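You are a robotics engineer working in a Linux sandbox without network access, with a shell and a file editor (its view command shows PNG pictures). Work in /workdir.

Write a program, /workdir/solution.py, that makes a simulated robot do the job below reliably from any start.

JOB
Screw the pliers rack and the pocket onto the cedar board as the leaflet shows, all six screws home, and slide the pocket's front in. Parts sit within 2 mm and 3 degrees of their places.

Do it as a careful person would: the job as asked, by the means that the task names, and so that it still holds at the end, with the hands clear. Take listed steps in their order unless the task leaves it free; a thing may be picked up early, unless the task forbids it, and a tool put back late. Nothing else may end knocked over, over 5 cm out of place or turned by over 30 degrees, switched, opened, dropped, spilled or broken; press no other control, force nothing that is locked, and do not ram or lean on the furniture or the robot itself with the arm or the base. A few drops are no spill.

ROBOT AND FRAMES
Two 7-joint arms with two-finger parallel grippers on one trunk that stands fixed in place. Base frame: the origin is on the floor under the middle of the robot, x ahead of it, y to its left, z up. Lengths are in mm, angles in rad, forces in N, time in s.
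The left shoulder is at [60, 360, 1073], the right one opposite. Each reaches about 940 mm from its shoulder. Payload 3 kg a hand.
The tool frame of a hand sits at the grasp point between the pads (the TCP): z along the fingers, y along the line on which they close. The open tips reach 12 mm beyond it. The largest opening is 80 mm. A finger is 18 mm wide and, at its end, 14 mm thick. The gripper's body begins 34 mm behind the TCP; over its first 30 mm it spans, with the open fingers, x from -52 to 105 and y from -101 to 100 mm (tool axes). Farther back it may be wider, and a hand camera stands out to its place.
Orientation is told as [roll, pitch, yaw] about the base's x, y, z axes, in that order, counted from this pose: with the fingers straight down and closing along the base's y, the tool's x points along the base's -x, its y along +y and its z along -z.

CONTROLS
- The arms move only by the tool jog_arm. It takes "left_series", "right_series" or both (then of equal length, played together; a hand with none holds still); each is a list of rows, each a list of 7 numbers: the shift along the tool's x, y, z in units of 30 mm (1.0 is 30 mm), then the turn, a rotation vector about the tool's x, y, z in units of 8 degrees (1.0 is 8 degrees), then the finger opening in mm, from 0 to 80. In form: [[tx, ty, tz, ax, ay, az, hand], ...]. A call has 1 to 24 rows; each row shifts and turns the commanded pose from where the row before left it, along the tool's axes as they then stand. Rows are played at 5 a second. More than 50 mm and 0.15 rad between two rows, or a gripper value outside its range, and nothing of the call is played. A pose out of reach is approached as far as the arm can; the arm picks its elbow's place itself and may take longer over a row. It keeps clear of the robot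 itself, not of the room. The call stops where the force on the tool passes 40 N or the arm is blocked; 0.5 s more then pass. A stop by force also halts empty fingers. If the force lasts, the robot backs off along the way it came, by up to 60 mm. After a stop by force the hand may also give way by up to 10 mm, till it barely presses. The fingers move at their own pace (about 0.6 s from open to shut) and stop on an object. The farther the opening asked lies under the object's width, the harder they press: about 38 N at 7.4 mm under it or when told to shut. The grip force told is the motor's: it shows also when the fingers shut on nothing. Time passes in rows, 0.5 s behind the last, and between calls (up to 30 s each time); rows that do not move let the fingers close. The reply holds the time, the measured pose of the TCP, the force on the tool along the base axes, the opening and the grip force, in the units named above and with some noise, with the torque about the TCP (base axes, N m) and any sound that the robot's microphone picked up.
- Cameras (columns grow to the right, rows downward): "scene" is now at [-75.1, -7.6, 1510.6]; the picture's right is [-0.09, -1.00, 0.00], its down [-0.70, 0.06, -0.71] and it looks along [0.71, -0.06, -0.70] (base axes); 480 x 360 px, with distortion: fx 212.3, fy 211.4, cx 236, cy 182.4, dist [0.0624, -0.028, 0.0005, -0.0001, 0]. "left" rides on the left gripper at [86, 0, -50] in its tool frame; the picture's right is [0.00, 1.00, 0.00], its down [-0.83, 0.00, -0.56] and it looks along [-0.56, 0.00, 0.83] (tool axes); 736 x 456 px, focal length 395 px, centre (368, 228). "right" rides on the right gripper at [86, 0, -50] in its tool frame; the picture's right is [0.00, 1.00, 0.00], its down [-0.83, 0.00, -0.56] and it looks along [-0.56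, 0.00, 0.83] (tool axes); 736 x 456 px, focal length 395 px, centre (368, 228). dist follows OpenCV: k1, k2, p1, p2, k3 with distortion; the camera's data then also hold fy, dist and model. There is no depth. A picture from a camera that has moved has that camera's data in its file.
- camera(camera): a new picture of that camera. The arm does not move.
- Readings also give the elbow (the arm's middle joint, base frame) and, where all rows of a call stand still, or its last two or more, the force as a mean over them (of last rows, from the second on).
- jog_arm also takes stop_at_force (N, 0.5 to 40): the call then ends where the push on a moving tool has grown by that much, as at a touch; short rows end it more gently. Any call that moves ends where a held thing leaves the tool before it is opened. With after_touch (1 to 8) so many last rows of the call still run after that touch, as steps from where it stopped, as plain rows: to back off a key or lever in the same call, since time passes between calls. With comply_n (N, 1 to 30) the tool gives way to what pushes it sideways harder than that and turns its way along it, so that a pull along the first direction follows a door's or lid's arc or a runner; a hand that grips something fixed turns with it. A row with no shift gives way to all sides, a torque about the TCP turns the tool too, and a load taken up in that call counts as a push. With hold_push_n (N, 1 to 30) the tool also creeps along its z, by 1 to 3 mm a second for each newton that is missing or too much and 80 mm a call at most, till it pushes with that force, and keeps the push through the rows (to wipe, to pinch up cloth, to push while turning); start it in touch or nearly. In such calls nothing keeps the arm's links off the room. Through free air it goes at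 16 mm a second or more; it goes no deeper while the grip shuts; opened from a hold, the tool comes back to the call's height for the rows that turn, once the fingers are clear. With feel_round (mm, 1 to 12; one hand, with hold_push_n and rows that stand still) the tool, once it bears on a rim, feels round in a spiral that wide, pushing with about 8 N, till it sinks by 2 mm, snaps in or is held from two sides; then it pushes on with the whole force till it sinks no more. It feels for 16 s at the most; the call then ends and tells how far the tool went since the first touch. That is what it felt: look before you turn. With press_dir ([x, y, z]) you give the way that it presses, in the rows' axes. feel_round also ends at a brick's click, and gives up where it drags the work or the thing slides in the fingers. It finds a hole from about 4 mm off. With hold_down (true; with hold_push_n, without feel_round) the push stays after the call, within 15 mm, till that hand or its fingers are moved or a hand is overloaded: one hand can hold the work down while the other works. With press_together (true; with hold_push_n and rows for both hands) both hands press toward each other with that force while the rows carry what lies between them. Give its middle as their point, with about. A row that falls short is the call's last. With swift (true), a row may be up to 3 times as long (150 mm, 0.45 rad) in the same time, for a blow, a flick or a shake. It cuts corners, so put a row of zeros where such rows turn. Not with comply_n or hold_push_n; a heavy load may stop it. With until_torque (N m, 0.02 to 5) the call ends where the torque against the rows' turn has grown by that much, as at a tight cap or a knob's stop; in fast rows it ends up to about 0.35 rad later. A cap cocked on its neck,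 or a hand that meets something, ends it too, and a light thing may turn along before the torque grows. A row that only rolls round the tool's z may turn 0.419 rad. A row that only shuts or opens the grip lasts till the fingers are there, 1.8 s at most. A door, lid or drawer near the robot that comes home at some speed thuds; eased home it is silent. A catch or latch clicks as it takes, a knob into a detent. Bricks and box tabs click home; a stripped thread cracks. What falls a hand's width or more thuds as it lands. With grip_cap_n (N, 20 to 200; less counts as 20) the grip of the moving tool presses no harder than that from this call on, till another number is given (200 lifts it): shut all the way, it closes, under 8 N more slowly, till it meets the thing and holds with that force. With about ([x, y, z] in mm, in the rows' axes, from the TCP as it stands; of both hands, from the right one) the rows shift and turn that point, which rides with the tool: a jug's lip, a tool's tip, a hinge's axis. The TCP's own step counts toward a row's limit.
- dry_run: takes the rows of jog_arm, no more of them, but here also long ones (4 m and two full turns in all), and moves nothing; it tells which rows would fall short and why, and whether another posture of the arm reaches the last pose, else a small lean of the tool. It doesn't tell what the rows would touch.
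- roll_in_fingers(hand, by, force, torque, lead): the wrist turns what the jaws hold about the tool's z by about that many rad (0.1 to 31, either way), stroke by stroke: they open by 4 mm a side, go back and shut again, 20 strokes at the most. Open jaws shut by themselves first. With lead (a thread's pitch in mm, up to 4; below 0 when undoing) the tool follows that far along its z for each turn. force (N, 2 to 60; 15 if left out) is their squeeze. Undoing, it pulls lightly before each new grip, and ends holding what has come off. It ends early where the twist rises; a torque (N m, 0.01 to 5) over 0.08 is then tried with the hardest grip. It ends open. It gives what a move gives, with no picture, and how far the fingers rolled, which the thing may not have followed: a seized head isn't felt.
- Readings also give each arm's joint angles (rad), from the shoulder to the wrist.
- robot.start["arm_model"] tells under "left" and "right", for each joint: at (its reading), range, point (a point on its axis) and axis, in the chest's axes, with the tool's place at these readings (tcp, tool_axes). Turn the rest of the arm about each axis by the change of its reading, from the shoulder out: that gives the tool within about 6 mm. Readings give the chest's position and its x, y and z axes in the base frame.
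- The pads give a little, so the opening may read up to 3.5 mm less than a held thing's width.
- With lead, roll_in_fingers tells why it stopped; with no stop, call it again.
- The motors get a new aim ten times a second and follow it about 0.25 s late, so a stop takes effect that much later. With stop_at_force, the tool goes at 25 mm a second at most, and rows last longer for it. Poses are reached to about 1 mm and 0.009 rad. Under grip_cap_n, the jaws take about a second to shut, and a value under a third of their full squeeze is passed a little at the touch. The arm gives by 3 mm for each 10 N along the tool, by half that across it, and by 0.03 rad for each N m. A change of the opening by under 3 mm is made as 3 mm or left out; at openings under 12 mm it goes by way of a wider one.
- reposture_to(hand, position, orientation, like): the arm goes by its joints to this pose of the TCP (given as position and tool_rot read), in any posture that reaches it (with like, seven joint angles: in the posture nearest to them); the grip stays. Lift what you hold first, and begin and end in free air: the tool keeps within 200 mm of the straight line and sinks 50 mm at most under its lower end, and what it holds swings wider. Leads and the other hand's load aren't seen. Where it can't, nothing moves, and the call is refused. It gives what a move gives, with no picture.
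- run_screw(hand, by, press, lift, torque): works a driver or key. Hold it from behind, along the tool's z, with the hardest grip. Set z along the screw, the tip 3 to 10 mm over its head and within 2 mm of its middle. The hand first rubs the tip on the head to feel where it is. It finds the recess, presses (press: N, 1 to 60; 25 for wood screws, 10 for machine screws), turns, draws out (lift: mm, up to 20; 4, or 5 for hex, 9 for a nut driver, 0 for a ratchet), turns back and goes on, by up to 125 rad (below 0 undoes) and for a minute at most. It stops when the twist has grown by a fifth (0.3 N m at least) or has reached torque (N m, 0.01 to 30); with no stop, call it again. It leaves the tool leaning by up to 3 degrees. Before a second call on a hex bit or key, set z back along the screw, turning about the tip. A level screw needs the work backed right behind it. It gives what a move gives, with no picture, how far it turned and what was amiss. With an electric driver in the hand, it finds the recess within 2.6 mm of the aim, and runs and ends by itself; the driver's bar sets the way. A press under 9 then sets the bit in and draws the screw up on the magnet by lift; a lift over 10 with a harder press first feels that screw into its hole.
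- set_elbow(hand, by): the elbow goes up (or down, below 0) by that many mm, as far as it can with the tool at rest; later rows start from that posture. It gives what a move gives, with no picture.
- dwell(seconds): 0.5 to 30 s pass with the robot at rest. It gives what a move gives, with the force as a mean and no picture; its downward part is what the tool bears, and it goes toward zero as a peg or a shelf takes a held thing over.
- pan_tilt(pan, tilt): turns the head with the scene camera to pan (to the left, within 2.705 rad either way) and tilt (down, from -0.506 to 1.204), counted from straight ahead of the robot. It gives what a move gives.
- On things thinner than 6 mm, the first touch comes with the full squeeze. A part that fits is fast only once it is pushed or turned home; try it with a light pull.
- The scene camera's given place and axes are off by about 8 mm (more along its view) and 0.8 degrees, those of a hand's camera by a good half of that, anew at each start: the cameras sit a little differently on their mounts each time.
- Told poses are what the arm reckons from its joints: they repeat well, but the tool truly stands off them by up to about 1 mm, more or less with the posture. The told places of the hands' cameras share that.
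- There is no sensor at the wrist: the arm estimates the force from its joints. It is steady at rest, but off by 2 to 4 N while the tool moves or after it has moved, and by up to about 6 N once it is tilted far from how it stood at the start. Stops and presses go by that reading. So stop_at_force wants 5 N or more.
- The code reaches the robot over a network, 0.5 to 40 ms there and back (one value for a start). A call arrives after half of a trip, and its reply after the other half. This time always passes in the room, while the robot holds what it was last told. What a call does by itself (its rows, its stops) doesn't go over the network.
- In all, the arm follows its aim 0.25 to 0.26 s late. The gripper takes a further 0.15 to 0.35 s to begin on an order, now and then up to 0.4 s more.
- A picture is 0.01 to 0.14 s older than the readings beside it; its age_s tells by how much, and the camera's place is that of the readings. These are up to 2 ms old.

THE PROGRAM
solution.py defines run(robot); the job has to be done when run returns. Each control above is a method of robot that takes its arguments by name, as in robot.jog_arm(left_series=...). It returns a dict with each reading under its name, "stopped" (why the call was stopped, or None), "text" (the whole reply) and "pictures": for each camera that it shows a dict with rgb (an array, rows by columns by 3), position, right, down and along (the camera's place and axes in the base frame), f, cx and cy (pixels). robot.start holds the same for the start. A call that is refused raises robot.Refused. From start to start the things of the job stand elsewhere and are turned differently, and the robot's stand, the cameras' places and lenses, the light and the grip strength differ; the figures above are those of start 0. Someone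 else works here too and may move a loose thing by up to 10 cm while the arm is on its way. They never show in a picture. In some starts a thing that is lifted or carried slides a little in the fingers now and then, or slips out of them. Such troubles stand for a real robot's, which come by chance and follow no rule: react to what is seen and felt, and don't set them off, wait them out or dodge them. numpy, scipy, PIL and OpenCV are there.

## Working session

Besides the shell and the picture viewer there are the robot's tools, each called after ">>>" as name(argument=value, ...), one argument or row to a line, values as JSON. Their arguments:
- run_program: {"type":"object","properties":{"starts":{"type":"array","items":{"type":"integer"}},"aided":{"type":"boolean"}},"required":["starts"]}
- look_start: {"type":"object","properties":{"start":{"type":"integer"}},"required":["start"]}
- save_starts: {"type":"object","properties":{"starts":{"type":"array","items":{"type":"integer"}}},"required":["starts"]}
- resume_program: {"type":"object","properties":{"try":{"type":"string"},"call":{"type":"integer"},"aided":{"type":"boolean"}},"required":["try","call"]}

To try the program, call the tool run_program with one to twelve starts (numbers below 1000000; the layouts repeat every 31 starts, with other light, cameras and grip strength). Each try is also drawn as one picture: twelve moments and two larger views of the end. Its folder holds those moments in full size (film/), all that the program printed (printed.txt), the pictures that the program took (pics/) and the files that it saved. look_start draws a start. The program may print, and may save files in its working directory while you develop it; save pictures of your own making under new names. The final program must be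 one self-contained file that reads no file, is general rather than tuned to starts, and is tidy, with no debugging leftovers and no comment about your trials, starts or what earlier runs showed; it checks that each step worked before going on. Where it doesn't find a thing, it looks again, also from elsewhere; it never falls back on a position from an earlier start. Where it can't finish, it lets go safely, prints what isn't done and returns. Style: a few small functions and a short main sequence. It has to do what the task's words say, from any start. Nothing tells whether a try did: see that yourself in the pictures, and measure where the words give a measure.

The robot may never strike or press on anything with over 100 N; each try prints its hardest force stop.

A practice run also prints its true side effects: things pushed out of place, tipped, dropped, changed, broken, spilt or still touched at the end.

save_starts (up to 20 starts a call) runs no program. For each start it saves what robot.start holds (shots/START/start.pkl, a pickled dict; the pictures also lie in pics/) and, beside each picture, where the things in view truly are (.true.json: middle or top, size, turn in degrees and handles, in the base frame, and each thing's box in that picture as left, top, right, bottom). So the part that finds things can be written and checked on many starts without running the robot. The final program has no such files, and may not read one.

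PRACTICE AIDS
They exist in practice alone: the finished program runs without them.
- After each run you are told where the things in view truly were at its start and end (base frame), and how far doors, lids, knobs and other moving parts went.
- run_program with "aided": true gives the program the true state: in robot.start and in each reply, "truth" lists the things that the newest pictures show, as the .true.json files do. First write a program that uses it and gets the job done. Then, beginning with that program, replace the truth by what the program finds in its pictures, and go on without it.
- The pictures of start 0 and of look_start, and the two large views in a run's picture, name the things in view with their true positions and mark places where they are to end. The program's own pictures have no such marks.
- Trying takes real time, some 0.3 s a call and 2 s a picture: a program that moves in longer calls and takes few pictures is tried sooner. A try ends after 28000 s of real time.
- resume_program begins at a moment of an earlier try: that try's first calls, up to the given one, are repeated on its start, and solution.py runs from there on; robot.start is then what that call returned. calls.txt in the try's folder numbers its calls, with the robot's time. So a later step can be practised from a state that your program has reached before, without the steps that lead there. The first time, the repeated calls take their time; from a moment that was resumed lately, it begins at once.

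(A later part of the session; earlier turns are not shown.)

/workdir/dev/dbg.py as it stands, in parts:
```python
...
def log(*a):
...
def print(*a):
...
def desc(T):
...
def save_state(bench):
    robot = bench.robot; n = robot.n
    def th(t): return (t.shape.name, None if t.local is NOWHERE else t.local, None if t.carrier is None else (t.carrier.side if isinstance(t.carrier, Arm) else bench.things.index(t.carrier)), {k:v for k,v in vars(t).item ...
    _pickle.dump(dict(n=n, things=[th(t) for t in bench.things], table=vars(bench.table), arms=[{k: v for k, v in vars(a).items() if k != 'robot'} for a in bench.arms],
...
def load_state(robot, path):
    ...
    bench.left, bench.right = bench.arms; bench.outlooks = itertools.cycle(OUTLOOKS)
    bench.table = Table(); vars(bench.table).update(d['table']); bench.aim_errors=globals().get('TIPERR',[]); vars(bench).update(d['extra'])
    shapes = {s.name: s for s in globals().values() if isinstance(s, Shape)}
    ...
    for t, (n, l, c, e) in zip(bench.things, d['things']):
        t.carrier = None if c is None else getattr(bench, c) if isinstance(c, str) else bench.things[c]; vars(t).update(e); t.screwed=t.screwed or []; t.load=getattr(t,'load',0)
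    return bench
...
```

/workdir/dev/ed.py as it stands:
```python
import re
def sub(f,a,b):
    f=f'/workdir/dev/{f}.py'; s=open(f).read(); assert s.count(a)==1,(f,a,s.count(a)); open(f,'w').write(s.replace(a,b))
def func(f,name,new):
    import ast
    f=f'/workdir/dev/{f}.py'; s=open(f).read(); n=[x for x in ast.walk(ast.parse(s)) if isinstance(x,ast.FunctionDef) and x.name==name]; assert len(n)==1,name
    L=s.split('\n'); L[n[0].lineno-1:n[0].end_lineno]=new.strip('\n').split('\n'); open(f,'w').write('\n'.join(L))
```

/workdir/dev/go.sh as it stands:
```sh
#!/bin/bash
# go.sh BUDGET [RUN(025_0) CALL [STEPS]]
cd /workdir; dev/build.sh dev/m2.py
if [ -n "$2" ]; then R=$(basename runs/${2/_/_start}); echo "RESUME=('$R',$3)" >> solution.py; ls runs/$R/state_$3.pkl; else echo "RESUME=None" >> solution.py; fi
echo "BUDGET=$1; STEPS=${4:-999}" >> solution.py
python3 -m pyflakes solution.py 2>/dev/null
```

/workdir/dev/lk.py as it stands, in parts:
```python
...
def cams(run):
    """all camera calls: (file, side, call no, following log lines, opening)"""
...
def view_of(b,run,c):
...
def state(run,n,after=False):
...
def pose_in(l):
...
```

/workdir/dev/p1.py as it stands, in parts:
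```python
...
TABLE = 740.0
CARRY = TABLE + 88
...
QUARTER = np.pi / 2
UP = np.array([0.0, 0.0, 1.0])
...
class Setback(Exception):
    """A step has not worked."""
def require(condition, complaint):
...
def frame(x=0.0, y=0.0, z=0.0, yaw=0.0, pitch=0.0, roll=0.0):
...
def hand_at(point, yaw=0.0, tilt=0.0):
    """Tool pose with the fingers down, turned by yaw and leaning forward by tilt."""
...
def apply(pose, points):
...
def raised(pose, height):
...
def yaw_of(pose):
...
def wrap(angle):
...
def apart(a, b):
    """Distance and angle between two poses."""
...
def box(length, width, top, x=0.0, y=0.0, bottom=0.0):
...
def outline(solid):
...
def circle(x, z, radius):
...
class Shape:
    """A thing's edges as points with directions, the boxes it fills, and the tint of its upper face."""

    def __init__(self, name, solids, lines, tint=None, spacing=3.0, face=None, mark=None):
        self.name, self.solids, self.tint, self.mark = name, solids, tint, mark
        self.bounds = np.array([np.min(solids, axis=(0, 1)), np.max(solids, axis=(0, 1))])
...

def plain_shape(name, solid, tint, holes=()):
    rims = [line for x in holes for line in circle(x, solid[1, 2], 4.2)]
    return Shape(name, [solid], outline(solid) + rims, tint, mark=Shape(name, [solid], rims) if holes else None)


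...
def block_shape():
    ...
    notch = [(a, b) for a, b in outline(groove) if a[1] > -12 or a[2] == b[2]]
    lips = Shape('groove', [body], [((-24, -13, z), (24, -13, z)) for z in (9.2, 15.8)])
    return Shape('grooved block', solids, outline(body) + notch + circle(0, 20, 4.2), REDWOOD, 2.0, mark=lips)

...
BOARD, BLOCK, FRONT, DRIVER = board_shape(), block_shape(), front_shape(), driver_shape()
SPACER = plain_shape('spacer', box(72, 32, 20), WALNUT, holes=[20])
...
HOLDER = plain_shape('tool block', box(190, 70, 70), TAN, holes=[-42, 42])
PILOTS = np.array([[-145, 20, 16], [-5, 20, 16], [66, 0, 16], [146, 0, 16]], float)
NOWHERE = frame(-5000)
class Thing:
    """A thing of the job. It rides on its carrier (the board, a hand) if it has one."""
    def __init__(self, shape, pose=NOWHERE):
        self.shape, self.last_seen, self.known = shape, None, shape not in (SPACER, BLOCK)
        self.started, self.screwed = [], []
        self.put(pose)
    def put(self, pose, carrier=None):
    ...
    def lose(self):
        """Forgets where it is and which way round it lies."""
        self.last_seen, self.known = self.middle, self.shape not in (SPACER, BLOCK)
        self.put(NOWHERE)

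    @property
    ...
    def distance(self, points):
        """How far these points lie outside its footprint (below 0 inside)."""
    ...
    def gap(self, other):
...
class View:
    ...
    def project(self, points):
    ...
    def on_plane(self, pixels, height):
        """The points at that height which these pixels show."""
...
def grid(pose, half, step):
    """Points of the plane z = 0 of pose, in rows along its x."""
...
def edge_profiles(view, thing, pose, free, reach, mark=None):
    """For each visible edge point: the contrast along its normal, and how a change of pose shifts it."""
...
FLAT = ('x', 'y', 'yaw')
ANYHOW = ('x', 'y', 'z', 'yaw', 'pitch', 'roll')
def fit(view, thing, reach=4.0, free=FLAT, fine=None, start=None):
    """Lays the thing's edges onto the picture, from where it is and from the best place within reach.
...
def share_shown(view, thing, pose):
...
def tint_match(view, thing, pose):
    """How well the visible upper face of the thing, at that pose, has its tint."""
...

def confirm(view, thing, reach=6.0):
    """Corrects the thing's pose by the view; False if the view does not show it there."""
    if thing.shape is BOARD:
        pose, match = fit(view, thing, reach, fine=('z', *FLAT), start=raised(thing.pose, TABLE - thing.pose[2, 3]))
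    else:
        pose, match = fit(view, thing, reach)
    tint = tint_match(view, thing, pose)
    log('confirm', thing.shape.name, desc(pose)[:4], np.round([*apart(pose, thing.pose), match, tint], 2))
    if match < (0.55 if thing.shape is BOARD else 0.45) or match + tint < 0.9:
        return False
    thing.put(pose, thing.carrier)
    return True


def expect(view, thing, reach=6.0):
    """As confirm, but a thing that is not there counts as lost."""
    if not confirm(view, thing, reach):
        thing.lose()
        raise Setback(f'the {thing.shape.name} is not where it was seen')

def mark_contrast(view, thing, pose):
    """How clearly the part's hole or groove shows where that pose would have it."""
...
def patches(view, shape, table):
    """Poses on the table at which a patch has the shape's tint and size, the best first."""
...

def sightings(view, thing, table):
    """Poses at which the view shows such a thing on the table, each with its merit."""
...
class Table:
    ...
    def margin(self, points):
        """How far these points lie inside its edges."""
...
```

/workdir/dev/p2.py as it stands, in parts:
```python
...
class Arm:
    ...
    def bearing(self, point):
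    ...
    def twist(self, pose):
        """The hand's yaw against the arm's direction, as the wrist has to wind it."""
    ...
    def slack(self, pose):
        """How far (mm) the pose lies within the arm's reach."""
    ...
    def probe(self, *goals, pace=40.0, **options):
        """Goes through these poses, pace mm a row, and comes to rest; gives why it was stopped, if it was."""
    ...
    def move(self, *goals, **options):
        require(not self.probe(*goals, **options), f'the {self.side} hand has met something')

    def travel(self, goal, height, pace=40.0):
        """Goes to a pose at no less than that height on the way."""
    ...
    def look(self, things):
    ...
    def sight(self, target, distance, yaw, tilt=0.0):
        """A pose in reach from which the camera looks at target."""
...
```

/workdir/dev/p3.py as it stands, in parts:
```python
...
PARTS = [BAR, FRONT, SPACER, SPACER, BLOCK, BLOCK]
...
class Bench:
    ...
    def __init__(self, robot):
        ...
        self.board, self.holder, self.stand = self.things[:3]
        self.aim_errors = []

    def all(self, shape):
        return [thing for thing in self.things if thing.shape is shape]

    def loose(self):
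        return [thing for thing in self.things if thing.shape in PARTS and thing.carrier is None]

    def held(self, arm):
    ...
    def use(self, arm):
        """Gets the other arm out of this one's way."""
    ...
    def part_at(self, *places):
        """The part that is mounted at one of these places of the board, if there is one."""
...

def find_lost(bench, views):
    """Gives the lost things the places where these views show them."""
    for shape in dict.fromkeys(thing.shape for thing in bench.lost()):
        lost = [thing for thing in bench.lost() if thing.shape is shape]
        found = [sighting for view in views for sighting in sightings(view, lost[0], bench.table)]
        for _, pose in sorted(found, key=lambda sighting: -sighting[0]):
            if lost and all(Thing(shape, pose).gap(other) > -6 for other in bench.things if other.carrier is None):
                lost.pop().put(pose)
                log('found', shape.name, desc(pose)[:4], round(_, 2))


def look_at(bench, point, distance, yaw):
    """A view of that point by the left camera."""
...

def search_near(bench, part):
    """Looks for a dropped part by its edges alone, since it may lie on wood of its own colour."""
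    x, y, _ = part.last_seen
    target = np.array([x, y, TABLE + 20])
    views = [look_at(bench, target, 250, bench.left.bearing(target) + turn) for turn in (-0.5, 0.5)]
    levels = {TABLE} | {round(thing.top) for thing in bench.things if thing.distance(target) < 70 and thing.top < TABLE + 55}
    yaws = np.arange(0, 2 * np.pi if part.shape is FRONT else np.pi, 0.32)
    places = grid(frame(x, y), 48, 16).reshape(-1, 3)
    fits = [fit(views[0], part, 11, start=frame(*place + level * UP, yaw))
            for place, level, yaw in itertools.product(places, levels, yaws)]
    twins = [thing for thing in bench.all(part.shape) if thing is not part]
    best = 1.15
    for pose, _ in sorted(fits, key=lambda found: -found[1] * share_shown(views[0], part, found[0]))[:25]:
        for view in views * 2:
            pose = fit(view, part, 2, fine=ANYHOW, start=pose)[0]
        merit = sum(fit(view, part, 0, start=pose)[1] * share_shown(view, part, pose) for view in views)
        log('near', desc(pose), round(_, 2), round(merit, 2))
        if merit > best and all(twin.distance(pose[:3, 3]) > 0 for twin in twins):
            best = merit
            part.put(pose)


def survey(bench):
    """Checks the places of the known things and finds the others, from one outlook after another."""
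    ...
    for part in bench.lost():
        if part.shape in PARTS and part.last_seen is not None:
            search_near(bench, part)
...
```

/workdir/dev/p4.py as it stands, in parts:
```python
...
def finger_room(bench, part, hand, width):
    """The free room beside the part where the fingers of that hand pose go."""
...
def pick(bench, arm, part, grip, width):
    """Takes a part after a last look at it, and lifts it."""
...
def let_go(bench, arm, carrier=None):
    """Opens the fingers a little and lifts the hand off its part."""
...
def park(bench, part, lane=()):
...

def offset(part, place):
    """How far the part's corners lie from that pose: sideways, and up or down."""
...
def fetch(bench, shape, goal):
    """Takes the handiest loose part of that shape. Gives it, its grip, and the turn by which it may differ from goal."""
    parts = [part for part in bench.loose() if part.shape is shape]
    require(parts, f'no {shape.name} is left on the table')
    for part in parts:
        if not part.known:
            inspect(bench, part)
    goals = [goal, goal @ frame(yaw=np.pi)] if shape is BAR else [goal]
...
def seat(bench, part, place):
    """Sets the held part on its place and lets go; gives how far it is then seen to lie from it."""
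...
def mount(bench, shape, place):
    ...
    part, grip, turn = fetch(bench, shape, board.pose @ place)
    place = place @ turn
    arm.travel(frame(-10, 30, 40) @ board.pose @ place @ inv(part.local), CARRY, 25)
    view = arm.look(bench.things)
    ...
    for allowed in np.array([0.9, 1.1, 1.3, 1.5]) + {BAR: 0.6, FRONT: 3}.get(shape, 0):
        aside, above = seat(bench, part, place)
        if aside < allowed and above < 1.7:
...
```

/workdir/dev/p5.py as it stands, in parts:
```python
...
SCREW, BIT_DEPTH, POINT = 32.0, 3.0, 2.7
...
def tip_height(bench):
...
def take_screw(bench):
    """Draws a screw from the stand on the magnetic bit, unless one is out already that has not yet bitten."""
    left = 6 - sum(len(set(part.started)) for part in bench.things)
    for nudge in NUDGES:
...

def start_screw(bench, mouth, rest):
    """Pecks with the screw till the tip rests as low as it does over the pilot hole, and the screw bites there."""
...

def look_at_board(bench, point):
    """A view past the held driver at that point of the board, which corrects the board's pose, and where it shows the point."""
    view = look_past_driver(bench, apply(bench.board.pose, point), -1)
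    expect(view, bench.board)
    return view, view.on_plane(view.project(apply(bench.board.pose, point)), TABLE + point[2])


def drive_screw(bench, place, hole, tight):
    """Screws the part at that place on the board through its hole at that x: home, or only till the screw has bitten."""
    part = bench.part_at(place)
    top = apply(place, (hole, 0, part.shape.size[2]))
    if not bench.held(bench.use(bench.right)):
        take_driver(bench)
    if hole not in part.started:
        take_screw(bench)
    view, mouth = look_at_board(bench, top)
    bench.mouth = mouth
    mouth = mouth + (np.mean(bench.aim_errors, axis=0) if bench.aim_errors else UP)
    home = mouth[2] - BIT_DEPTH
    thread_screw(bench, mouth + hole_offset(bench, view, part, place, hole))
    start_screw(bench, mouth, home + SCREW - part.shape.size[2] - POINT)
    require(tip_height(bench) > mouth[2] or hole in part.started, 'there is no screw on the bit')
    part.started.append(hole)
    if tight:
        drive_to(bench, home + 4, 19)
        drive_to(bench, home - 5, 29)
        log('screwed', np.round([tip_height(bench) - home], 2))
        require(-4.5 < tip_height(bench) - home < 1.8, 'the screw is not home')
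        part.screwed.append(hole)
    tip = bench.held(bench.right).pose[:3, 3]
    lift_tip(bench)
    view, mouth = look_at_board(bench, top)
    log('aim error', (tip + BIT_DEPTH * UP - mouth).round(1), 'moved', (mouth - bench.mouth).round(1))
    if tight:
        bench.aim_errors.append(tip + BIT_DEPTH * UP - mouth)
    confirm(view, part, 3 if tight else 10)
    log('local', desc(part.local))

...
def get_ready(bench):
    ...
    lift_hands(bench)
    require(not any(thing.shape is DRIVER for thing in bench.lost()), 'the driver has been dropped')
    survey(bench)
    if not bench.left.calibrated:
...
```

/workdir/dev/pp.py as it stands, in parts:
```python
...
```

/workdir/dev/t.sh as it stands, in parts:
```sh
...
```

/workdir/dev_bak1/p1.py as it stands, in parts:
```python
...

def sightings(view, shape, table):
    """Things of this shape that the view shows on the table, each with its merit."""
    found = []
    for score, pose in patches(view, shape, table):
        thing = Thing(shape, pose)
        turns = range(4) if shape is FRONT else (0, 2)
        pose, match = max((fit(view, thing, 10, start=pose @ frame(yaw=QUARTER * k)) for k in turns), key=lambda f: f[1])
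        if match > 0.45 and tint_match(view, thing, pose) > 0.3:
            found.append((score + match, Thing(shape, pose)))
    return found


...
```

```bash
cd /workdir; dev/t.sh 043_159 328 340 200 | tail -n +6 | head -24; cat > /tmp/d.py <<'E'
import sys; sys.path.insert(0,'/workdir/dev')
from lk import *
b=load_state(None,'/workdir/runs/043_start159/state_328.pkl')
for part in b.loose():
    arm=b.left
    along = wrap(2 * (yaw_of(part.pose) - arm.bearing(part.middle))) / 2 + arm.bearing(part.middle)
    print(part.shape.name, desc(part.pose), part.known, along)
    for turn in (-0.7,0.7):
        try: print(desc(arm.sight(part.middle,190,along+turn,0.15)))
        except Setback as e: print(turn,e)
E
python3 /tmp/d.py; python3 dev/sum.py 043_164; grep -v "^  #.*camera" runs/043_start164/trace.txt | grep -B14 -m1 PRINT | cut -c1-260
```

```text
STATE 328
=== STEP place the left block
  #329 {'right': 14} t=516.8 | [559.0, -449.6, 1082.6] [-0.007, 0.004, 0.0] F[-0.5, -1.0, -2.1] T[0.0, -0.03, 0.04] o42.0 g36.2 J[-0.1, -0.1, -0.1, 2.2, -0.0, 1.1, -0.2] 
  #330 {'left': 15} t=520.3 | [853.9, 206.0, 851.7] [0.0, -0.146, -0.335] F[0.5, 0.4, -0.2] T[-0.16, 0.13, 0.01] o33.2 g0.1 J[0.2, 1.1, 0.0, 1.0, -0.0, 0.9, -0.1] 
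confirm grooved block [881.7, 195.0, 740.0, 21.21] [1.08 0.   0.92 0.62]
STATE 331
=== STEP get ready
  #332 {'left': 3} t=521.7 | [853.9, 206.1, 851.6] [0.0, -0.146, -0.335] F[0.4, 0.4, -0.1] T[-0.16, 0.12, 0.0] o43.2 g0.1 J[0.2, 1.1, 0.0, 1.0, -0.0, 0.9, -0.1] 
  #333 {'left': 5} t=523.2 | [853.8, 205.6, 902.1] [0.0, -0.146, -0.335] F[1.4, -0.4, -0.4] T[0.03, 0.15, -0.12] o43.2 g0.0 J[0.2, 1.0, 0.0, 1.0, -0.0, 1.0, -0.1] 
  #334 {'right': 6} t=524.9 | [558.9, -449.5, 1028.3] [-0.007, 0.004, 0.0] F[-0.4, -1.8, -4.0] T[0.21, 0.15, 0.13] o42.0 g35.7 J[-0.1, -0.1, -0.1, 2.3, -0.0, 0.9, -0.2] 
  #335 {'left': 11, 'right': 11} t=528.4 | [558.9, 378.9, 1058.6] [0.002, -0.002, 0.004] F[0.7, -0.7, -0.2] T[0.07, -0.01, -0.07] o43.2 g0.0 J[0.0, -0.1, -0.1, 2.3, -0.0, 1.0, -0.0] | [560.1, -380.1, 
confirm pocket front [819.2, 277.4, 740.0, -30.3] [0.4  0.   0.98 0.95]
confirm grooved block [882.3, 194.6, 740.0, 21.33] [0.73 0.   0.88 0.96]
confirm grooved block [800.3, 441.2, 740.0, 1.2] [1.29 0.04 0.82 0.94]
STATE 337
=== STEP place the left block
  #338 {'right': 5} t=530.2 | [559.0, -450.0, 1079.8] [-0.002, 0.004, -0.007] F[-1.3, -0.2, -3.7] T[0.14, -0.15, -0.01] o42.0 g36.0 J[-0.1, -0.1, -0.1, 2.2, -0.0, 1.1, -0.2] 
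  #339 {'left': 13} t=533.6 | [853.8, 204.4, 853.5] [0.0, -0.152, -0.326] F[0.4, -0.9, -0.6] T[0.07, 0.05, 0.15] o43.2 g0.2 J[0.2, 1.0, 0.1, 1.0, -0.0, 0.9, -0.1] 
confirm grooved block [881.7, 194.5, 740.0, 21.25] [0.6  0.   0.92 0.63]
STATE 340
=== STEP get ready
pocket front [819.2, 277.0, 740.0, -30.28, 0.0, 0.0] True -0.5285705842966167
[810.5, 307.0, 852.7, 109.61, 8.59, 180.0]
[788.1, 273.6, 852.7, -170.18, 8.59, 180.0]
grooved block [882.8, 194.7, 740.0, 21.17, 0.0, 0.0] False 0.36944840940728324
[853.9, 206.6, 852.7, 161.06, 8.59, 180.0]
0.7 the left camera cannot be brought to look there
grooved block [800.0, 440.0, 740.0, -0.92, 0.0, 0.0] False -0.01609174235130449
[777.8, 461.9, 852.7, 138.97, 8.59, 180.0]
[774.6, 421.8, 852.7, -140.81, 8.59, 180.0]
##### 043_start164
0 get ready: park park park park !!the left hand has met something.
86 get ready: !!the grooved block is not where it was seen.
106 get ready: !!the grooved block is not where it was seen.
116 get ready: !!the grooved block is not where it was seen.
126 get ready: !!the grooved block is not where it was seen.
136 get ready: !!the grooved block is not where it was seen.
148 get ready: !!the fingers have not closed on the grooved block.
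162 get ready: !!the grooved block is not where it was seen.
172 clear hands: !!place the left spacer
  #75 jog_arm {'left': 3, 'hold_push_n': 7, 'press_dir': [-0.0, 0.01, 1.0]} t=121.8 | [741.3, 259.4, 757.5] [-0.005, -0.002, 0.005] F[-2.0, 1.2, 6.9] T[0.01, -0.07, -0.1] o31.3 g41.3 J[0.1, 0.9, 0.1, 1.6, -0.1, 0.7, 0.2] left joints allow a turn about the tool
  #76 jog_arm {'left': 3} t=123.7 | [741.5, 259.4, 757.5] [-0.005, -0.002, 0.005] F[1.5, 0.3, 1.3] T[0.06, 0.23, -0.11] o41.3 g0.0 J[0.1, 0.9, 0.1, 1.6, -0.1, 0.7, 0.2] left joints allow a turn about the tool's z of: [4.363, -2.269]
  #77 jog_arm {'left': 5} t=125.3 | [741.1, 259.5, 804.6] [-0.005, -0.002, 0.005] F[0.2, 0.1, -1.6] T[0.03, 0.08, 0.17] o41.3 g0.0 J[0.1, 0.8, 0.1, 1.6, -0.1, 0.7, 0.2] left joints allow a turn about the tool's z of: [4.363, -2.269]
  #78 jog_arm {'left': 6} t=127.0 | [829.3, 196.3, 802.8] [-0.002, -0.045, 0.228] F[-0.3, -0.9, 0.9] T[0.27, 0.03, 0.05] o50.3 g0.0 J[0.2, 1.1, 0.1, 1.0, -0.1, 1.0, 0.5] left joints allow a turn about the tool's z of: [4.363, -1.745]
confirm grooved block [849.2, 201.3, 740.0, 12.86] [0.81 0.   0.95 0.49]
  #80 jog_arm {'left': 4} t=128.4 | [829.6, 197.1, 782.8] [-0.002, -0.052, 0.219] F[-1.5, -1.2, 1.8] T[0.23, -0.16, 0.16] o50.3 g0.0 J[0.2, 1.2, 0.1, 1.0, -0.1, 0.9, 0.5] left joints allow a turn about the tool's z of: [4.363, -1.745]
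   settle [ 0.1  -0.22  0.4 ] 0.22
  #81 jog_arm {'left': 4} t=129.8 | [829.9, 197.3, 764.4] [0.0, -0.044, 0.229] F[0.7, 0.1, -0.2] T[0.03, 0.12, 0.05] o50.3 g0.0 J[0.2, 1.2, 0.0, 0.9, -0.1, 1.0, 0.5] left joints allow a turn about the tool's z of: [4.363, -1.745]
  #82 jog_arm {'left': 5, 'stop_at_force': 15} t=131.3 | [830.5, 196.5, 758.2] [0.005, -0.054, 0.229] F[-0.7, -1.3, 1.7] T[0.17, -0.09, 0.01] o50.3 g0.0 J[0.2, 1.2, 0.0, 0.9, -0.1, 0.9, 0.5] left joints allow a turn about the tool's z of: [4.363, -1.745]
  #83 jog_arm {'left': 5} t=133.2 | [830.5, 196.6, 758.1] [0.005, -0.054, 0.221] F[-0.6, -1.2, 1.2] T[0.32, -0.07, -0.07] o25.3 g40.6 J[0.2, 1.2, 0.0, 0.9, -0.1, 0.9, 0.5] left joints allow a turn about the tool's z of: [4.363, -1.745]
grasp [0.7, -0.4, 0.0, -0.43, 0.0, 0.0] [-0.2, 0.0, -0.0, -0.27, 0.36, -0.4] 0.73
  #85 jog_arm {'left': 6} t=135.0 | [829.9, 196.7, 798.8] [0.005, -0.054, 0.221] F[-0.2, 0.2, -1.1] T[0.02, -0.02, -0.03] o25.3 g40.9 J[0.2, 1.1, 0.0, 1.0, -0.1, 1.0, 0.5] left joints allow a turn about the tool's z of: [4.363, -1.745]
put down grooved block [640.0, 360.0, 740.0, -0.27, 0.0, 0.0]
  #86 jog_arm {'left': 16} t=136.4 | [800.0, 220.3, 826.7] [0.005, -0.055, 0.194] F[3.4, -1.9, -0.9] T[0.46, 0.41, -0.12] o0.0 g28.7 J[0.2, 0.9, 0.0, 1.3, -0.1, 0.9, 0.4] left joints allow a turn about the tool's z of: [4.363, -1.92] stopped in row 4 (left han
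PRINT Trying to get ready: the left hand has met something.
```

```bash
cd /workdir; grep -n "camera\|^confirm\|^found\|PRINT" runs/043_start164/trace.txt | sed -n '/PRINT/,$p' | cut -c1-130 | head -34; python3 pp.py 043_164 "-8:-2" 2>&1 | tail -3; cat pp.py
```

```text
130:PRINT Trying to get ready: the left hand has met something.
137:  #91 camera {'camera': 'left'} t=None
138:  #92 camera {'camera': 'right'} t=None
139:confirm board [837.3, -44.9, 741.4, -89.78] [1.77 0.   0.91 0.9 ]
140:confirm screw stand [665.5, -248.5, 740.0, -120.98] [1.08 0.   1.   0.78]
141:confirm pliers bar [720.3, 420.4, 740.0, -90.24] [0.49 0.   0.98 0.87]
142:confirm pocket front [822.8, 359.8, 740.0, 157.93] [0.17 0.01 0.98 0.85]
143:confirm spacer [741.0, 259.6, 740.0, 0.54] [1.1  0.   0.96 0.94]
144:confirm spacer [640.4, 284.7, 740.0, 0.03] [4.71 0.   0.96 0.89]
145:confirm grooved block [847.9, 259.8, 740.0, -179.15] [1.21 0.02 0.9  0.95]
147:  #94 camera {'camera': 'left'} t=None
148:  #95 camera {'camera': 'right'} t=None
149:confirm tool block [925.0, -348.6, 740.0, -79.77] [0.04 0.01 0.96 0.76]
150:found grooved block [810.6, 220.3, 740.0, 160.59] 1.21
160:  #103 camera {'camera': 'left'} t=None
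161:confirm grooved block [795.5, 216.3, 740.0, 164.18] [10.21  0.06  0.51  0.44]
164:  #106 camera {'camera': 'left'} t=None
165:confirm grooved block [793.5, 215.0, 740.0, 164.21] [2.42 0.   0.43 0.39]
166:PRINT Trying to get ready: the grooved block is not where it was seen.
174:  #112 camera {'camera': 'left'} t=None
175:  #113 camera {'camera': 'right'} t=None
176:confirm board [837.2, -44.8, 740.5, -89.86] [0.86 0.   0.83 0.91]
177:confirm tool block [925.8, -349.0, 740.0, -79.53] [0.91 0.   0.91 0.8 ]
178:confirm screw stand [665.0, -248.4, 740.0, -121.01] [0.54 0.   0.95 0.86]
179:confirm pliers bar [719.7, 420.1, 740.0, -90.25] [0.64 0.   0.96 0.85]
180:confirm pocket front [822.5, 359.6, 740.0, 158.18] [0.35 0.   0.87 0.84]
181:confirm spacer [740.3, 259.2, 740.0, 0.54] [0.84 0.   0.96 0.86]
182:confirm spacer [640.2, 284.3, 740.0, 0.19] [0.46 0.   0.97 0.94]
183:confirm grooved block [846.7, 246.0, 740.0, 166.85] [13.92  0.24  0.21  0.  ]
184:confirm grooved block [838.6, 245.7, 740.0, -158.34] [16.93  0.36  0.14  0.  ]
185:found grooved block [901.3, 215.6, 740.0, -179.58] 1.79
186:found grooved block [801.0, 216.0, 740.0, -15.29] 1.15
190:  #116 camera {'camera': 'left'} t=None
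191:confirm grooved block [803.6, 223.4, 740.0, -16.93] [7.86 0.03 0.51 0.12]
python3.13: can't open file '/workdir/pp.py': [Errno 2] No such file or directorycat: pp.py: No such file or directory
```

```bash
cd /workdir; python3 dev/lk.py 043_164 94 103 106 116 >/dev/null; cat dev/pp.py; cat dev/tv.py | head -30
```

```text
import sys,glob,cv2,numpy as np
from mont import mont
fs=sorted(glob.glob('/workdir/runs/'+sys.argv[1].replace('_','_start')+'/pics/*.png'),key=lambda f:int(f.split('/')[-1].split('_')[0]))
sel=eval('fs['+sys.argv[2]+']'); print(len(fs),[f.split('/')[-1] for f in sel])
crop=eval(sys.argv[3]) if len(sys.argv)>3 else None
import tv
ims=[tv.loadpic(f)['rgb'] for f in sel]
if crop: ims=[im[crop[1]:crop[3],crop[0]:crop[2]] for im in ims]
mont(ims,'/workdir/pics/m.png',cols=int(sys.argv[4]) if len(sys.argv)>4 else 2)
import sys; sys.path.insert(0,'/workdir/dev')
import json,time,pickle,glob
for _p in ['p1','p2','p3','p4','p5','dbg']: exec(compile(open(f'/workdir/dev/{_p}.py').read(),f'/workdir/dev/{_p}.py','exec'))
from mont import mont
def loadpic(f):
    p={k:(np.array(v) if isinstance(v,list) else v) for k,v in json.load(open(f[:-4]+'.json')).items()}
    p['rgb']=cv2.imread(f)[...,::-1].copy(); return p
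class FA: pass
def mk(p,x=[0]*6,opening=80,things=(),tc=None):
    x=np.array(x,float); a=FA(); a.mount=nominal_mount()@frame(*x[:3],*x[3:6]/200); a.pose=told_tool(p); a.opening=opening
    a.table_colour=table_colour(p) if tc is None else tc
    return View(p,a,things)
def draw(v,items,s=1,crop=None):
    im=cv2.resize(v.image.clip(0,255).astype(np.uint8),None,fx=s,fy=s,interpolation=cv2.INTER_CUBIC)
    for t in items:
        P=t.points; P=P[v.shows(P,t,t.pose)]
        for u in v.project(P): cv2.circle(im,tuple(((u+.5)*s*16-8).astype(int)),8,(0,255,255),-1,cv2.LINE_AA,4)
    if crop: im=im[crop[1]*s:crop[3]*s,crop[0]*s:crop[2]*s]
    return im
print=_bi.print
```

View /workdir/pics/m.png

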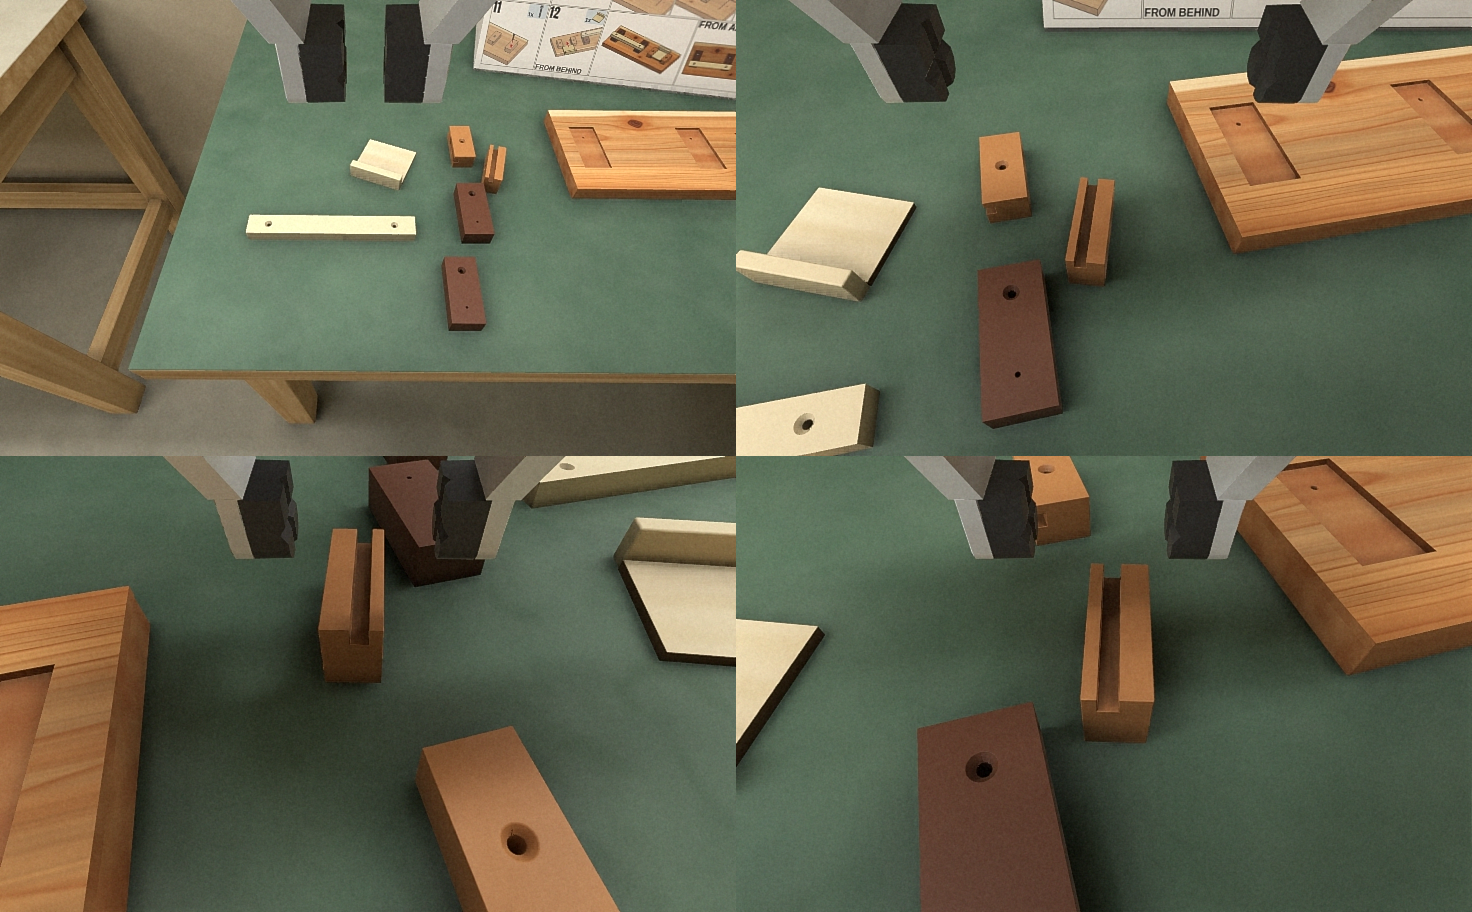

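```bash
cd /workdir; cp -r dev dev_bak6; cd dev; cat > /tmp/e2.py <<'E'
import sys; sys.path.insert(0,'/workdir/dev')
from ed import *
# shapes
sub('p1',"""    def __init__(self, name, solids, lines, tint=None, spacing=3.0, face=None, mark=None):
        self.name, self.solids, self.tint, self.mark = name, solids, tint, mark""",
"""    def __init__(self, name, solids, lines, tint=None, spacing=3.0, face=None):
        self.name, self.solids, self.tint = name, solids, tint""")
func('p1','plain_shape','''
def plain_shape(name, solid, tint, holes=()):
    return Shape(name, [solid], outline(solid) + [line for x in holes for line in circle(x, solid[1, 2], 4.2)], tint)
''')
sub('p1',"""    lips = Shape('groove', [body], [((-24, -13, z), (24, -13, z)) for z in (9.2, 15.8)])
""","")
sub('p1',"REDWOOD, 2.0, mark=lips)","REDWOOD, 2.0)")
sub('p1',"""PILOTS = np""","""SIDEWAYS = {shape: plain_shape(shape.name, box(*shape.size[[0, 2, 1]]), shape.tint) for shape in (SPACER, BLOCK)}
COUNTERSINK = {shape: Shape('countersink', shape.solids, circle(x, 20, 4.2)) for shape, x in [(SPACER, 20), (BLOCK, 0)]}
GROOVE = Shape('groove', BLOCK.solids, [((-24, -13, z), (24, -13, z)) for z in (9.2, 15.8)])
PILOTS = np""")
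sub('p1',"""        self.shape, self.last_seen, self.known = shape, None, shape not in (SPACER, BLOCK)
""","""        self.kind, self.shape, self.last_seen, self.known = shape, shape, None, shape not in SIDEWAYS
""")
sub('p1',"""        self.last_seen, self.known = self.middle, self.shape not in (SPACER, BLOCK)
        self.put(NOWHERE)
""","""        self.last_seen, self.known = self.middle, self.kind not in SIDEWAYS
        self.put(NOWHERE)

    @property
    def forms(self):
        \"\"\"The shapes that it may show: a spacer or block that has been lost may have tumbled onto its side.\"\"\"
        return [self.kind] if self.known or self.last_seen is None else [self.kind, SIDEWAYS[self.kind]]
""")
func('p1','confirm','''
def confirm(view, thing, reach=6.0):
    """Corrects the thing's pose by the view; False if the view does not show it there."""
    fits = []
    for shape in thing.forms:
        thing.shape = shape
        if shape is BOARD:
            pose, match = fit(view, thing, reach, fine=('z', *FLAT), start=raised(thing.pose, TABLE - thing.pose[2, 3]))
        else:
            pose, match = fit(view, thing, reach)
        fits.append((match, tint_match(view, thing, pose), pose, shape))
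    match, tint, pose, thing.shape = max(fits, key=lambda found: found[0])
    log('confirm', thing.shape.name, desc(pose)[:4], np.round([*apart(pose, thing.pose), match, tint], 2), '' if thing.shape is thing.kind else 'SIDEWAYS')
    if match < (0.55 if thing.shape is BOARD else 0.45) or match + tint < 0.9:
        return False
    thing.put(pose, thing.carrier)
    return True
''')
func('p1','mark_contrast','''
def mark_contrast(view, thing, pose, mark):
    """How clearly the part's countersink or groove shows where that pose would have it."""
    try:
        contrast = edge_profiles(view, thing, pose, FLAT, 0, mark)[0]
    except Setback:
        return 0.0
    middle = contrast.shape[1] // 2
    return contrast[:, middle - 3:middle + 4].max(1).mean()
''')
func('p1','sightings','''
def sightings(view, shape, table):
    """The things of that shape which the view shows on the table, each with its merit."""
    found, thing = [], Thing(shape)
    for score, pose in patches(view, shape, table):
        turns = range(4) if shape is FRONT else (0, 2)
        pose, match = max((fit(view, thing, 10, start=pose @ frame(yaw=QUARTER * k)) for k in turns), key=lambda f: f[1])
        if match > 0.45 and score + match > 1.05 and tint_match(view, thing, pose) > 0.3:
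            found.append((score + match, Thing(shape, pose)))
    return found
''')
sub('p2',"""        require(not self.probe(*goals, **options), f'the {self.side} hand has met something')""",
"""        stopped = self.probe(*goals, **options)
        require(not stopped, f'the {self.side} hand was stopped ({stopped})')""")
sub('p3',"""    def all(self, shape):
        return [thing for thing in self.things if thing.shape is shape]""","""    def all(self, kind):
        return [thing for thing in self.things if thing.kind is kind]""")
sub('p3',"if thing.shape in PARTS and thing.carrier is None]","if thing.kind in PARTS and thing.carrier is None]")
sub('p3',"if part.shape in PARTS and part.last_seen","if part.kind in PARTS and part.last_seen")
sub('p3',"self.aim_errors = []","self.aim_errors = [np.zeros(3)]")
func('p3','find_lost','''
def find_lost(bench, views):
    """Gives the lost things the places where these views show them."""
    for kind in dict.fromkeys(thing.kind for thing in bench.lost()):
        lost = [thing for thing in bench.lost() if thing.kind is kind]
        found = [seen for view in views for shape in lost[0].forms for seen in sightings(view, shape, bench.table)]
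        for _, seen in sorted(found, key=lambda sighting: -sighting[0]):
            if lost and all(seen.gap(other) > -6 for other in bench.things if other.carrier is None):
                lost[-1].shape = seen.shape
                lost.pop().put(seen.pose)
                log('found', kind.name, desc(seen.pose)[:4], round(_, 2), '' if seen.shape is kind else 'SIDEWAYS')
''')
func('p3','search_near','''
def search_near(bench, part):
    """Looks for a dropped part by its edges alone, since it may lie on wood of its own colour."""
    x, y, _ = part.last_seen
    target = np.array([x, y, TABLE + 20])
    views = [look_at(bench, target, 250, bench.left.bearing(target) + turn) for turn in (-0.5, 0.5)]
    levels = {TABLE} | {round(thing.top) for thing in bench.things if thing.distance(target) < 70 and thing.top < TABLE + 55}
    yaws = np.arange(0, 2 * np.pi if part.kind is FRONT else np.pi, 0.32)
    places, found = grid(frame(x, y), 48, 16).reshape(-1, 3), []
    for guess in map(Thing, part.forms):
        fits = [fit(views[0], guess, 11, start=frame(*place + level * UP, yaw))
                for place, level, yaw in itertools.product(places, levels, yaws)]
        for pose, _ in sorted(fits, key=lambda found: -found[1] * share_shown(views[0], guess, found[0]))[:25]:
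            for view in views * 2:
                pose = fit(view, guess, 2, fine=ANYHOW, start=pose)[0]
            merit = sum(fit(view, guess, 0, start=pose)[1] * share_shown(view, guess, pose) for view in views)
            log('near', desc(pose), round(_, 2), round(merit, 2))
            if merit > 1.15 and all(twin.distance(pose[:3, 3]) > 0 for twin in bench.all(part.kind)):
                found.append((merit, guess.shape, pose))
    if found:
        _, part.shape, pose = max(found, key=lambda sighting: sighting[0])
        part.put(pose)
''')
func('p3','inspect','''
def sights_of(arm, part):
    """Poses from which the camera sees a spacer's top or both sides of a block; none if they are out of reach."""
    along = wrap(2 * (yaw_of(part.pose) - arm.bearing(part.middle))) / 2 + arm.bearing(part.middle)
    try:
        return [arm.sight(part.middle, 190, along + turn, tilt)
                for turn, tilt in ([(-0.7, 0.15), (0.7, 0.15)] if part.kind is BLOCK else [(0, -0.2)])]
    except Setback:
        return []


def inspect(bench, part):
    """Looks at a spacer or block to tell which way round it lies; False if its countersink is not on top."""
    arm, views = bench.use(bench.left), []
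    for sight in sights_of(arm, part):
        arm.travel(sight, TABLE + 90)
        views.append(arm.look(bench.things))
        expect(views[-1], part, 12)
    poses = [part.pose, part.pose @ frame(yaw=np.pi)]
    rims, lips = ([max(mark_contrast(view, part, pose, mark) for view in views) for pose in poses]
                  for mark in (COUNTERSINK[part.kind], GROOVE))
    log('marks', part.shape.name, np.round(rims, 3), np.round(lips, 3))
    if len(part.forms) > 1 and (part.shape is not part.kind or max(rims) < 0.05):
        return False
    marks = lips if part.kind is BLOCK else rims
    require(max(marks) > 1.5 * min(marks), f'it is not clear which way round a {part.shape.name} lies')
    part.put(poses[np.argmax(marks)])
    part.known = True
    return True
''')
sub('p4','''def offset(part, place):''','''def tipping_pose(bench, part):
    """The hand's pose, leaning far over, above a spot with room for it to drop the held part onto its next face."""
    arm, room = bench.left, plain_shape('room', box(150, 220, 1, x=35), None)
    spots = [frame(x, y, TABLE, -QUARTER) for x in range(540, 800, 20) for y in range(200, 700, 20)]
    for spot in sorted(spots, key=lambda spot: apart(spot, part.pose)[0]):
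        hand = spot @ hand_at((0, 0, 32), 0, -1.05)
        if (arm.slack(hand) > 30 and bench.table.margin(spot[:3, 3]) > 55
                and all(Thing(room, spot).gap(other) > 5 for other in bench.things if other.carrier is None)):
            return hand
    raise Setback(f'there is no room to turn the {part.shape.name} over')


def roll_over(bench, part):
    """Takes a tumbled part by its ends and tips it onto its next face, always the same way round."""
    arm, length = bench.use(bench.left), part.shape.size[0]
    ends = [frame(0, 0, 18, yaw) @ hand_at((0, 0, 0), 0, 0.15) for yaw in (QUARTER, -QUARTER)]
    grip = min(ends, key=lambda grip: abs(arm.twist(part.pose @ grip) + 0.79))
    if arm.slack(part.pose @ grip) < 0 or finger_room(bench, part, part.pose @ grip, length) < 24:
        return park(bench, part)
    pick(bench, arm, part, grip, length)
    hand = tipping_pose(bench, part)
    log('tip over', desc(hand))
    arm.travel(raised(hand, 15), CARRY + 10, 25)
    arm.probe(hand, pace=3, stop_at_force=12)
    let_go(bench, arm)
    part.put(frame(*part.middle[:2] - (0, 0, 50 * 0)[:2], TABLE))
    expect(look_at(bench, part.middle, 230, arm.bearing(part.middle)), part, 24)


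def get_to_know(bench, part):
    """Finds out how a spacer or block lies, and sets it upright if it has tumbled."""
    for _ in range(8):
        if part.known:
            return
        if not sights_of(bench.left, part):
            park(bench, part)
        elif not inspect(bench, part):
            roll_over(bench, part)
    require(part.known, f'the {part.shape.name} does not come to lie upright')


def offset(part, place):''')
sub('p4',"part.put(frame(*part.middle[:2] - (0, 0, 50 * 0)[:2], TABLE))","part.put(frame(*part.middle[:2], TABLE))")
sub('p4',"""if part.shape is shape]
    require(parts, f'no {shape.name} is left on the table')
    for part in parts:
        if not part.known:
            inspect(bench, part)""","""if part.kind is shape]
    require(parts, f'no {shape.name} is left on the table')
    for part in parts:
        get_to_know(bench, part)""")
sub('p4',"""    place = place @ turn
    arm.travel(frame(-10, 30, 40) @ board.pose @ place @ inv(part.local), CARRY, 25)""",
"""    arm.travel(frame(-10, 30, 40) @ board.pose @ place @ turn @ inv(part.local), CARRY, 25)""")
sub('p4',"aside, above = seat(bench, part, place)","aside, above = seat(bench, part, place @ turn)")
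# screws
func('p5','start_screw','''
def start_screw(bench, rest):
    """Pecks with the screw till the tip rests as low as it does over the pilot hole, and the screw bites there.

    Gives where the tip has rested."""
    for count, nudge in enumerate(NUDGES):
        feel_down(bench, rest + nudge + 5 * UP, rest + nudge - 9 * UP)
        tip = bench.held(bench.right).pose[:3, 3]
        if tip[2] < rest[2] + 1.5 + 0.1 * count and drive_to(bench, rest[2] - 2.2, 15):
            return tip
        lift_tip(bench, rest[2] + 5)
    raise Setback('the screw has not found its pilot hole')
''')
func('p5','look_at_board','''
def look_at_board(bench, point):
    """Corrects the board's pose by a view past the held driver; gives the view and where it shows that point of the board."""
    view = look_past_driver(bench, apply(bench.board.pose, point), -1)
    expect(view, bench.board)
    return view, view.on_plane(view.project(apply(bench.board.pose, point)), TABLE + point[2])
''')
func('p5','drive_screw','''
def drive_screw(bench, place, hole, tight):
    """Screws the part at that place on the board through its hole at that x: home, or only till the screw has bitten."""
    part = bench.part_at(place)
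    top, fresh = apply(place, (hole, 0, part.shape.size[2])), hole not in part.started
    if not bench.held(bench.use(bench.right)):
        take_driver(bench)
    if fresh:
        take_screw(bench)
    view, mouth = look_at_board(bench, top)
    bench.mouth = mouth
    error, standing = np.median(bench.aim_errors, axis=0), SCREW - part.shape.size[2] - POINT
    home = mouth + error - BIT_DEPTH * UP
    thread_screw(bench, mouth + error + hole_offset(bench, view, part, place, hole))
    rested = start_screw(bench, home + standing * UP)
    if fresh:
        require(rested[2] > home[2] + standing - 3, 'there is no screw on the bit')
        bench.aim_errors.append(error + rested - home - standing * UP)
        part.started.append(hole)
        log('aim error', bench.aim_errors[-1].round(1))
    if tight:
        drive_to(bench, home[2] + 4, 19)
        drive_to(bench, home[2] - 5, 29)
        log('screwed', np.round([tip_height(bench) - home[2]], 2))
        require(-4.5 < tip_height(bench) - home[2] < 1.8, 'the screw is not home')
        part.screwed.append(hole)
    lift_tip(bench)
    confirm(look_at_board(bench, top)[0], part, 3 if tight else 10)
    log('moved', (apply(bench.board.pose, top) - mouth).round(1), 'local', desc(part.local))
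''')
sub('p5',"left = 6 - sum(len(set(part.started)) for part in bench.things)","left = 6 - sum(len(part.started) for part in bench.things)")
sub('p5',"""    require(not any(thing.shape is DRIVER for thing in bench.lost()), 'the driver has been dropped')
""","""    require(not any(thing.kind is DRIVER for thing in bench.lost()), 'the driver has been dropped')
    require(not any(thing.started for thing in bench.lost()), 'a part has turned away on its screw')
""")
sub('dbg',"if k not in ('shape','local','carrier')})","if k not in ('shape','kind','local','carrier')}|{'sideways':t.shape is not t.kind})")
sub('dbg',"t.load=getattr(t,'load',0)","t.load=getattr(t,'load',0); t.shape=SIDEWAYS[t.kind] if e.get('sideways') else t.kind")
sub('dbg',"vars(bench).update(d['extra'])","vars(bench).update(d['extra']); bench.aim_errors=bench.aim_errors or [np.zeros(3)]")
E
python3 /tmp/e2.py; ./go.sh 8; grep -h "^marks spacer" ../runs/04*/trace.txt ../runs/037*/trace.txt | sort -k3 | awk '{print $3,$4}' | tr -d '[]' | awk '{a=$1>$2?$1:$2; b=$1>$2?$2:$1; printf "%s/%s ",a,b}'; python3 - <<'E'
import pickle
s=pickle.load(open('/workdir/shots/0/start.pkl','rb')); print([j['range'] for j in s['arm_model']['left']['joints']] if 'joints' in s['arm_model']['left'] else s['arm_model']['left'].keys())
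E
```

```text
0.014/0.008 0.012/0.009 0.09/0.005 0.095/0.006 0.1/0.006 0.102/0.005 0.107/0.012 0.108/0.006 0.111/0.004 0.112/0.01 0.114/0.008 0.115/0.004 0.117/0.005 0.119/0.004 0.119/0.006 0.12/0.005 0.122/0.004 0.122/0.008 0.122/0.011 0.122/0.014 0.123/0.004 0.124/0.004 0.124/0.004 0.125/0.006 0.126/0.005 0.126/0.01 0.128/0.004 0.131/0.009 0.135/0.005 0.136/0.005 0.137/0.011 0.138/0.005 0.138/0.011 0.138/0.011 dict_keys(['at', 'range', 'point', 'axis', 'slides', 'tcp', 'tool_axes'])
```

```bash
cd /workdir; grep -B3 -A3 "^marks spacer \[0.0[01]. 0.0[01]" runs/04*/trace.txt runs/037*/trace.txt | cut -c1-200; python3 - <<'E'
import pickle
s=pickle.load(open('/workdir/shots/0/start.pkl','rb')); print(s['arm_model']['left']['range'])
E
cat > /tmp/d.py <<'E'
import sys; sys.path.insert(0,'/workdir/dev')
from lk import *
for run in sorted(glob.glob('/workdir/runs/037*')+glob.glob('/workdir/runs/043*')):
    run=run.split('/')[-1]; C=cams(run); o=[]
    for i,c in enumerate(C):
        if any(l.startswith('marks grooved') for l in c[3]):
            b=state(run,c[2]); vs=[view_of(b,run,x) for x in C[i-1:i+1]]; P=pose_in(c[3][0]); part=min(b.all(BLOCK),key=lambda t:apart(t.pose,P)[0]); part.put(P)
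            o.append([round(float(mark_contrast(v,part,fit(v,part,4)[0],COUNTERSINK[BLOCK])),3) for v in vs])
    print(run,o[:4])
E
python3 /tmp/d.py
```

```text
runs/037_start128/trace.txt-  #280 jog_arm {'left': 11} t=490.8 | [678.9, 195.0, 860.8] [0.002, 0.206, 0.127] F[0.4, -1.2, 0.0] T[0.09, 0.01, 0.15] o51.2 g0.0 J[0.2, 0.6, 0.0, 1.7, 0.1, 1.0, 0.3] left
runs/037_start128/trace.txt-  #281 camera {'camera': 'left'} t=None
runs/037_start128/trace.txt-confirm spacer [681.7, 191.1, 740.0, -172.56] [0.22 0.   0.84 0.64]
runs/037_start128/trace.txt:marks spacer [0.009 0.012]
runs/037_start128/trace.txt-PRINT Trying to place the left spacer: it is not clear which way round a spacer lies.
runs/037_start128/trace.txt-STATE 281
runs/037_start128/trace.txt-=== STEP get ready
--
runs/037_start128/trace.txt-  #290 jog_arm {'left': 11} t=503.6 | [678.5, 194.2, 859.2] [0.005, 0.204, 0.124] F[-1.0, -0.7, 0.1] T[0.09, -0.01, 0.04] o61.1 g0.0 J[0.2, 0.6, 0.0, 1.7, 0.1, 1.0, 0.3] le
runs/037_start128/trace.txt-  #291 camera {'camera': 'left'} t=None
runs/037_start128/trace.txt-confirm spacer [681.9, 190.9, 740.0, -172.55] [0.17 0.   0.84 0.56]
runs/037_start128/trace.txt:marks spacer [0.008 0.014]
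runs/037_start128/trace.txt-slide [681.9, 190.9, 740.0, 7.45, 0.0, 0.0] [-24.7, 24.7, -0.0, 0.0, 0.0, 0.0] [681.9, 190.9, 775.0, 164.79, 0.0, 180.0]
runs/037_start128/trace.txt-  #292 jog_arm {'left': 7} t=506.5 | [682.0, 191.3, 794.3] [-0.002, 0.002, -0.262] F[-0.8, 0.3, 0.0] T[0.0, -0.22, 0.14] o0.0 g31.6 J[0.2, 0.7, 0.1, 1.8, -0.1, 0.6, 0.0] le
runs/037_start128/trace.txt-  #293 jog_arm {'left': 5, 'stop_at_force': 10} t=508.0 | [681.7, 191.6, 776.3] [-0.002, 0.0, -0.262] F[1.1, -1.1, 0.8] T[0.3, 0.03, 0.13] o0.0 g31.3 J[0.2, 0.7, 0.1, 1.8, 
[[-2.86234, 2.86234], [-1.72788, 1.72788], [-2.86234, 2.86234], [0.10472, 3.03687], [-2.86234, 2.86234], [-0.57596, 3.12414], [-3.64774, 2.07694]]
037_start125 [[0.137, 0.188], [0.134, 0.139]]
037_start126 []
037_start127 [[0.121, 0.152], [0.126, 0.145]]
037_start128 []
037_start130 [[0.149, 0.177], [0.133, 0.21]]
037_start131 [[0.127, 0.157], [0.134, 0.16], [0.14, 0.184]]
037_start133 [[0.127, 0.162]]
037_start137 [[0.137, 0.178], [0.135, 0.18], [0.144, 0.169]]
043_start155 [[0.121, 0.145], [0.108, 0.135]]
043_start156 []
043_start157 []
043_start159 []
043_start161 []
043_start164 []
043_start168 [[0.136, 0.165], [0.122, 0.158]]
043_start169 []
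```

```bash
cd /workdir; dev/go.sh 6 043_164 86
```

```text
runs/043_start164/state_86.pkl
```

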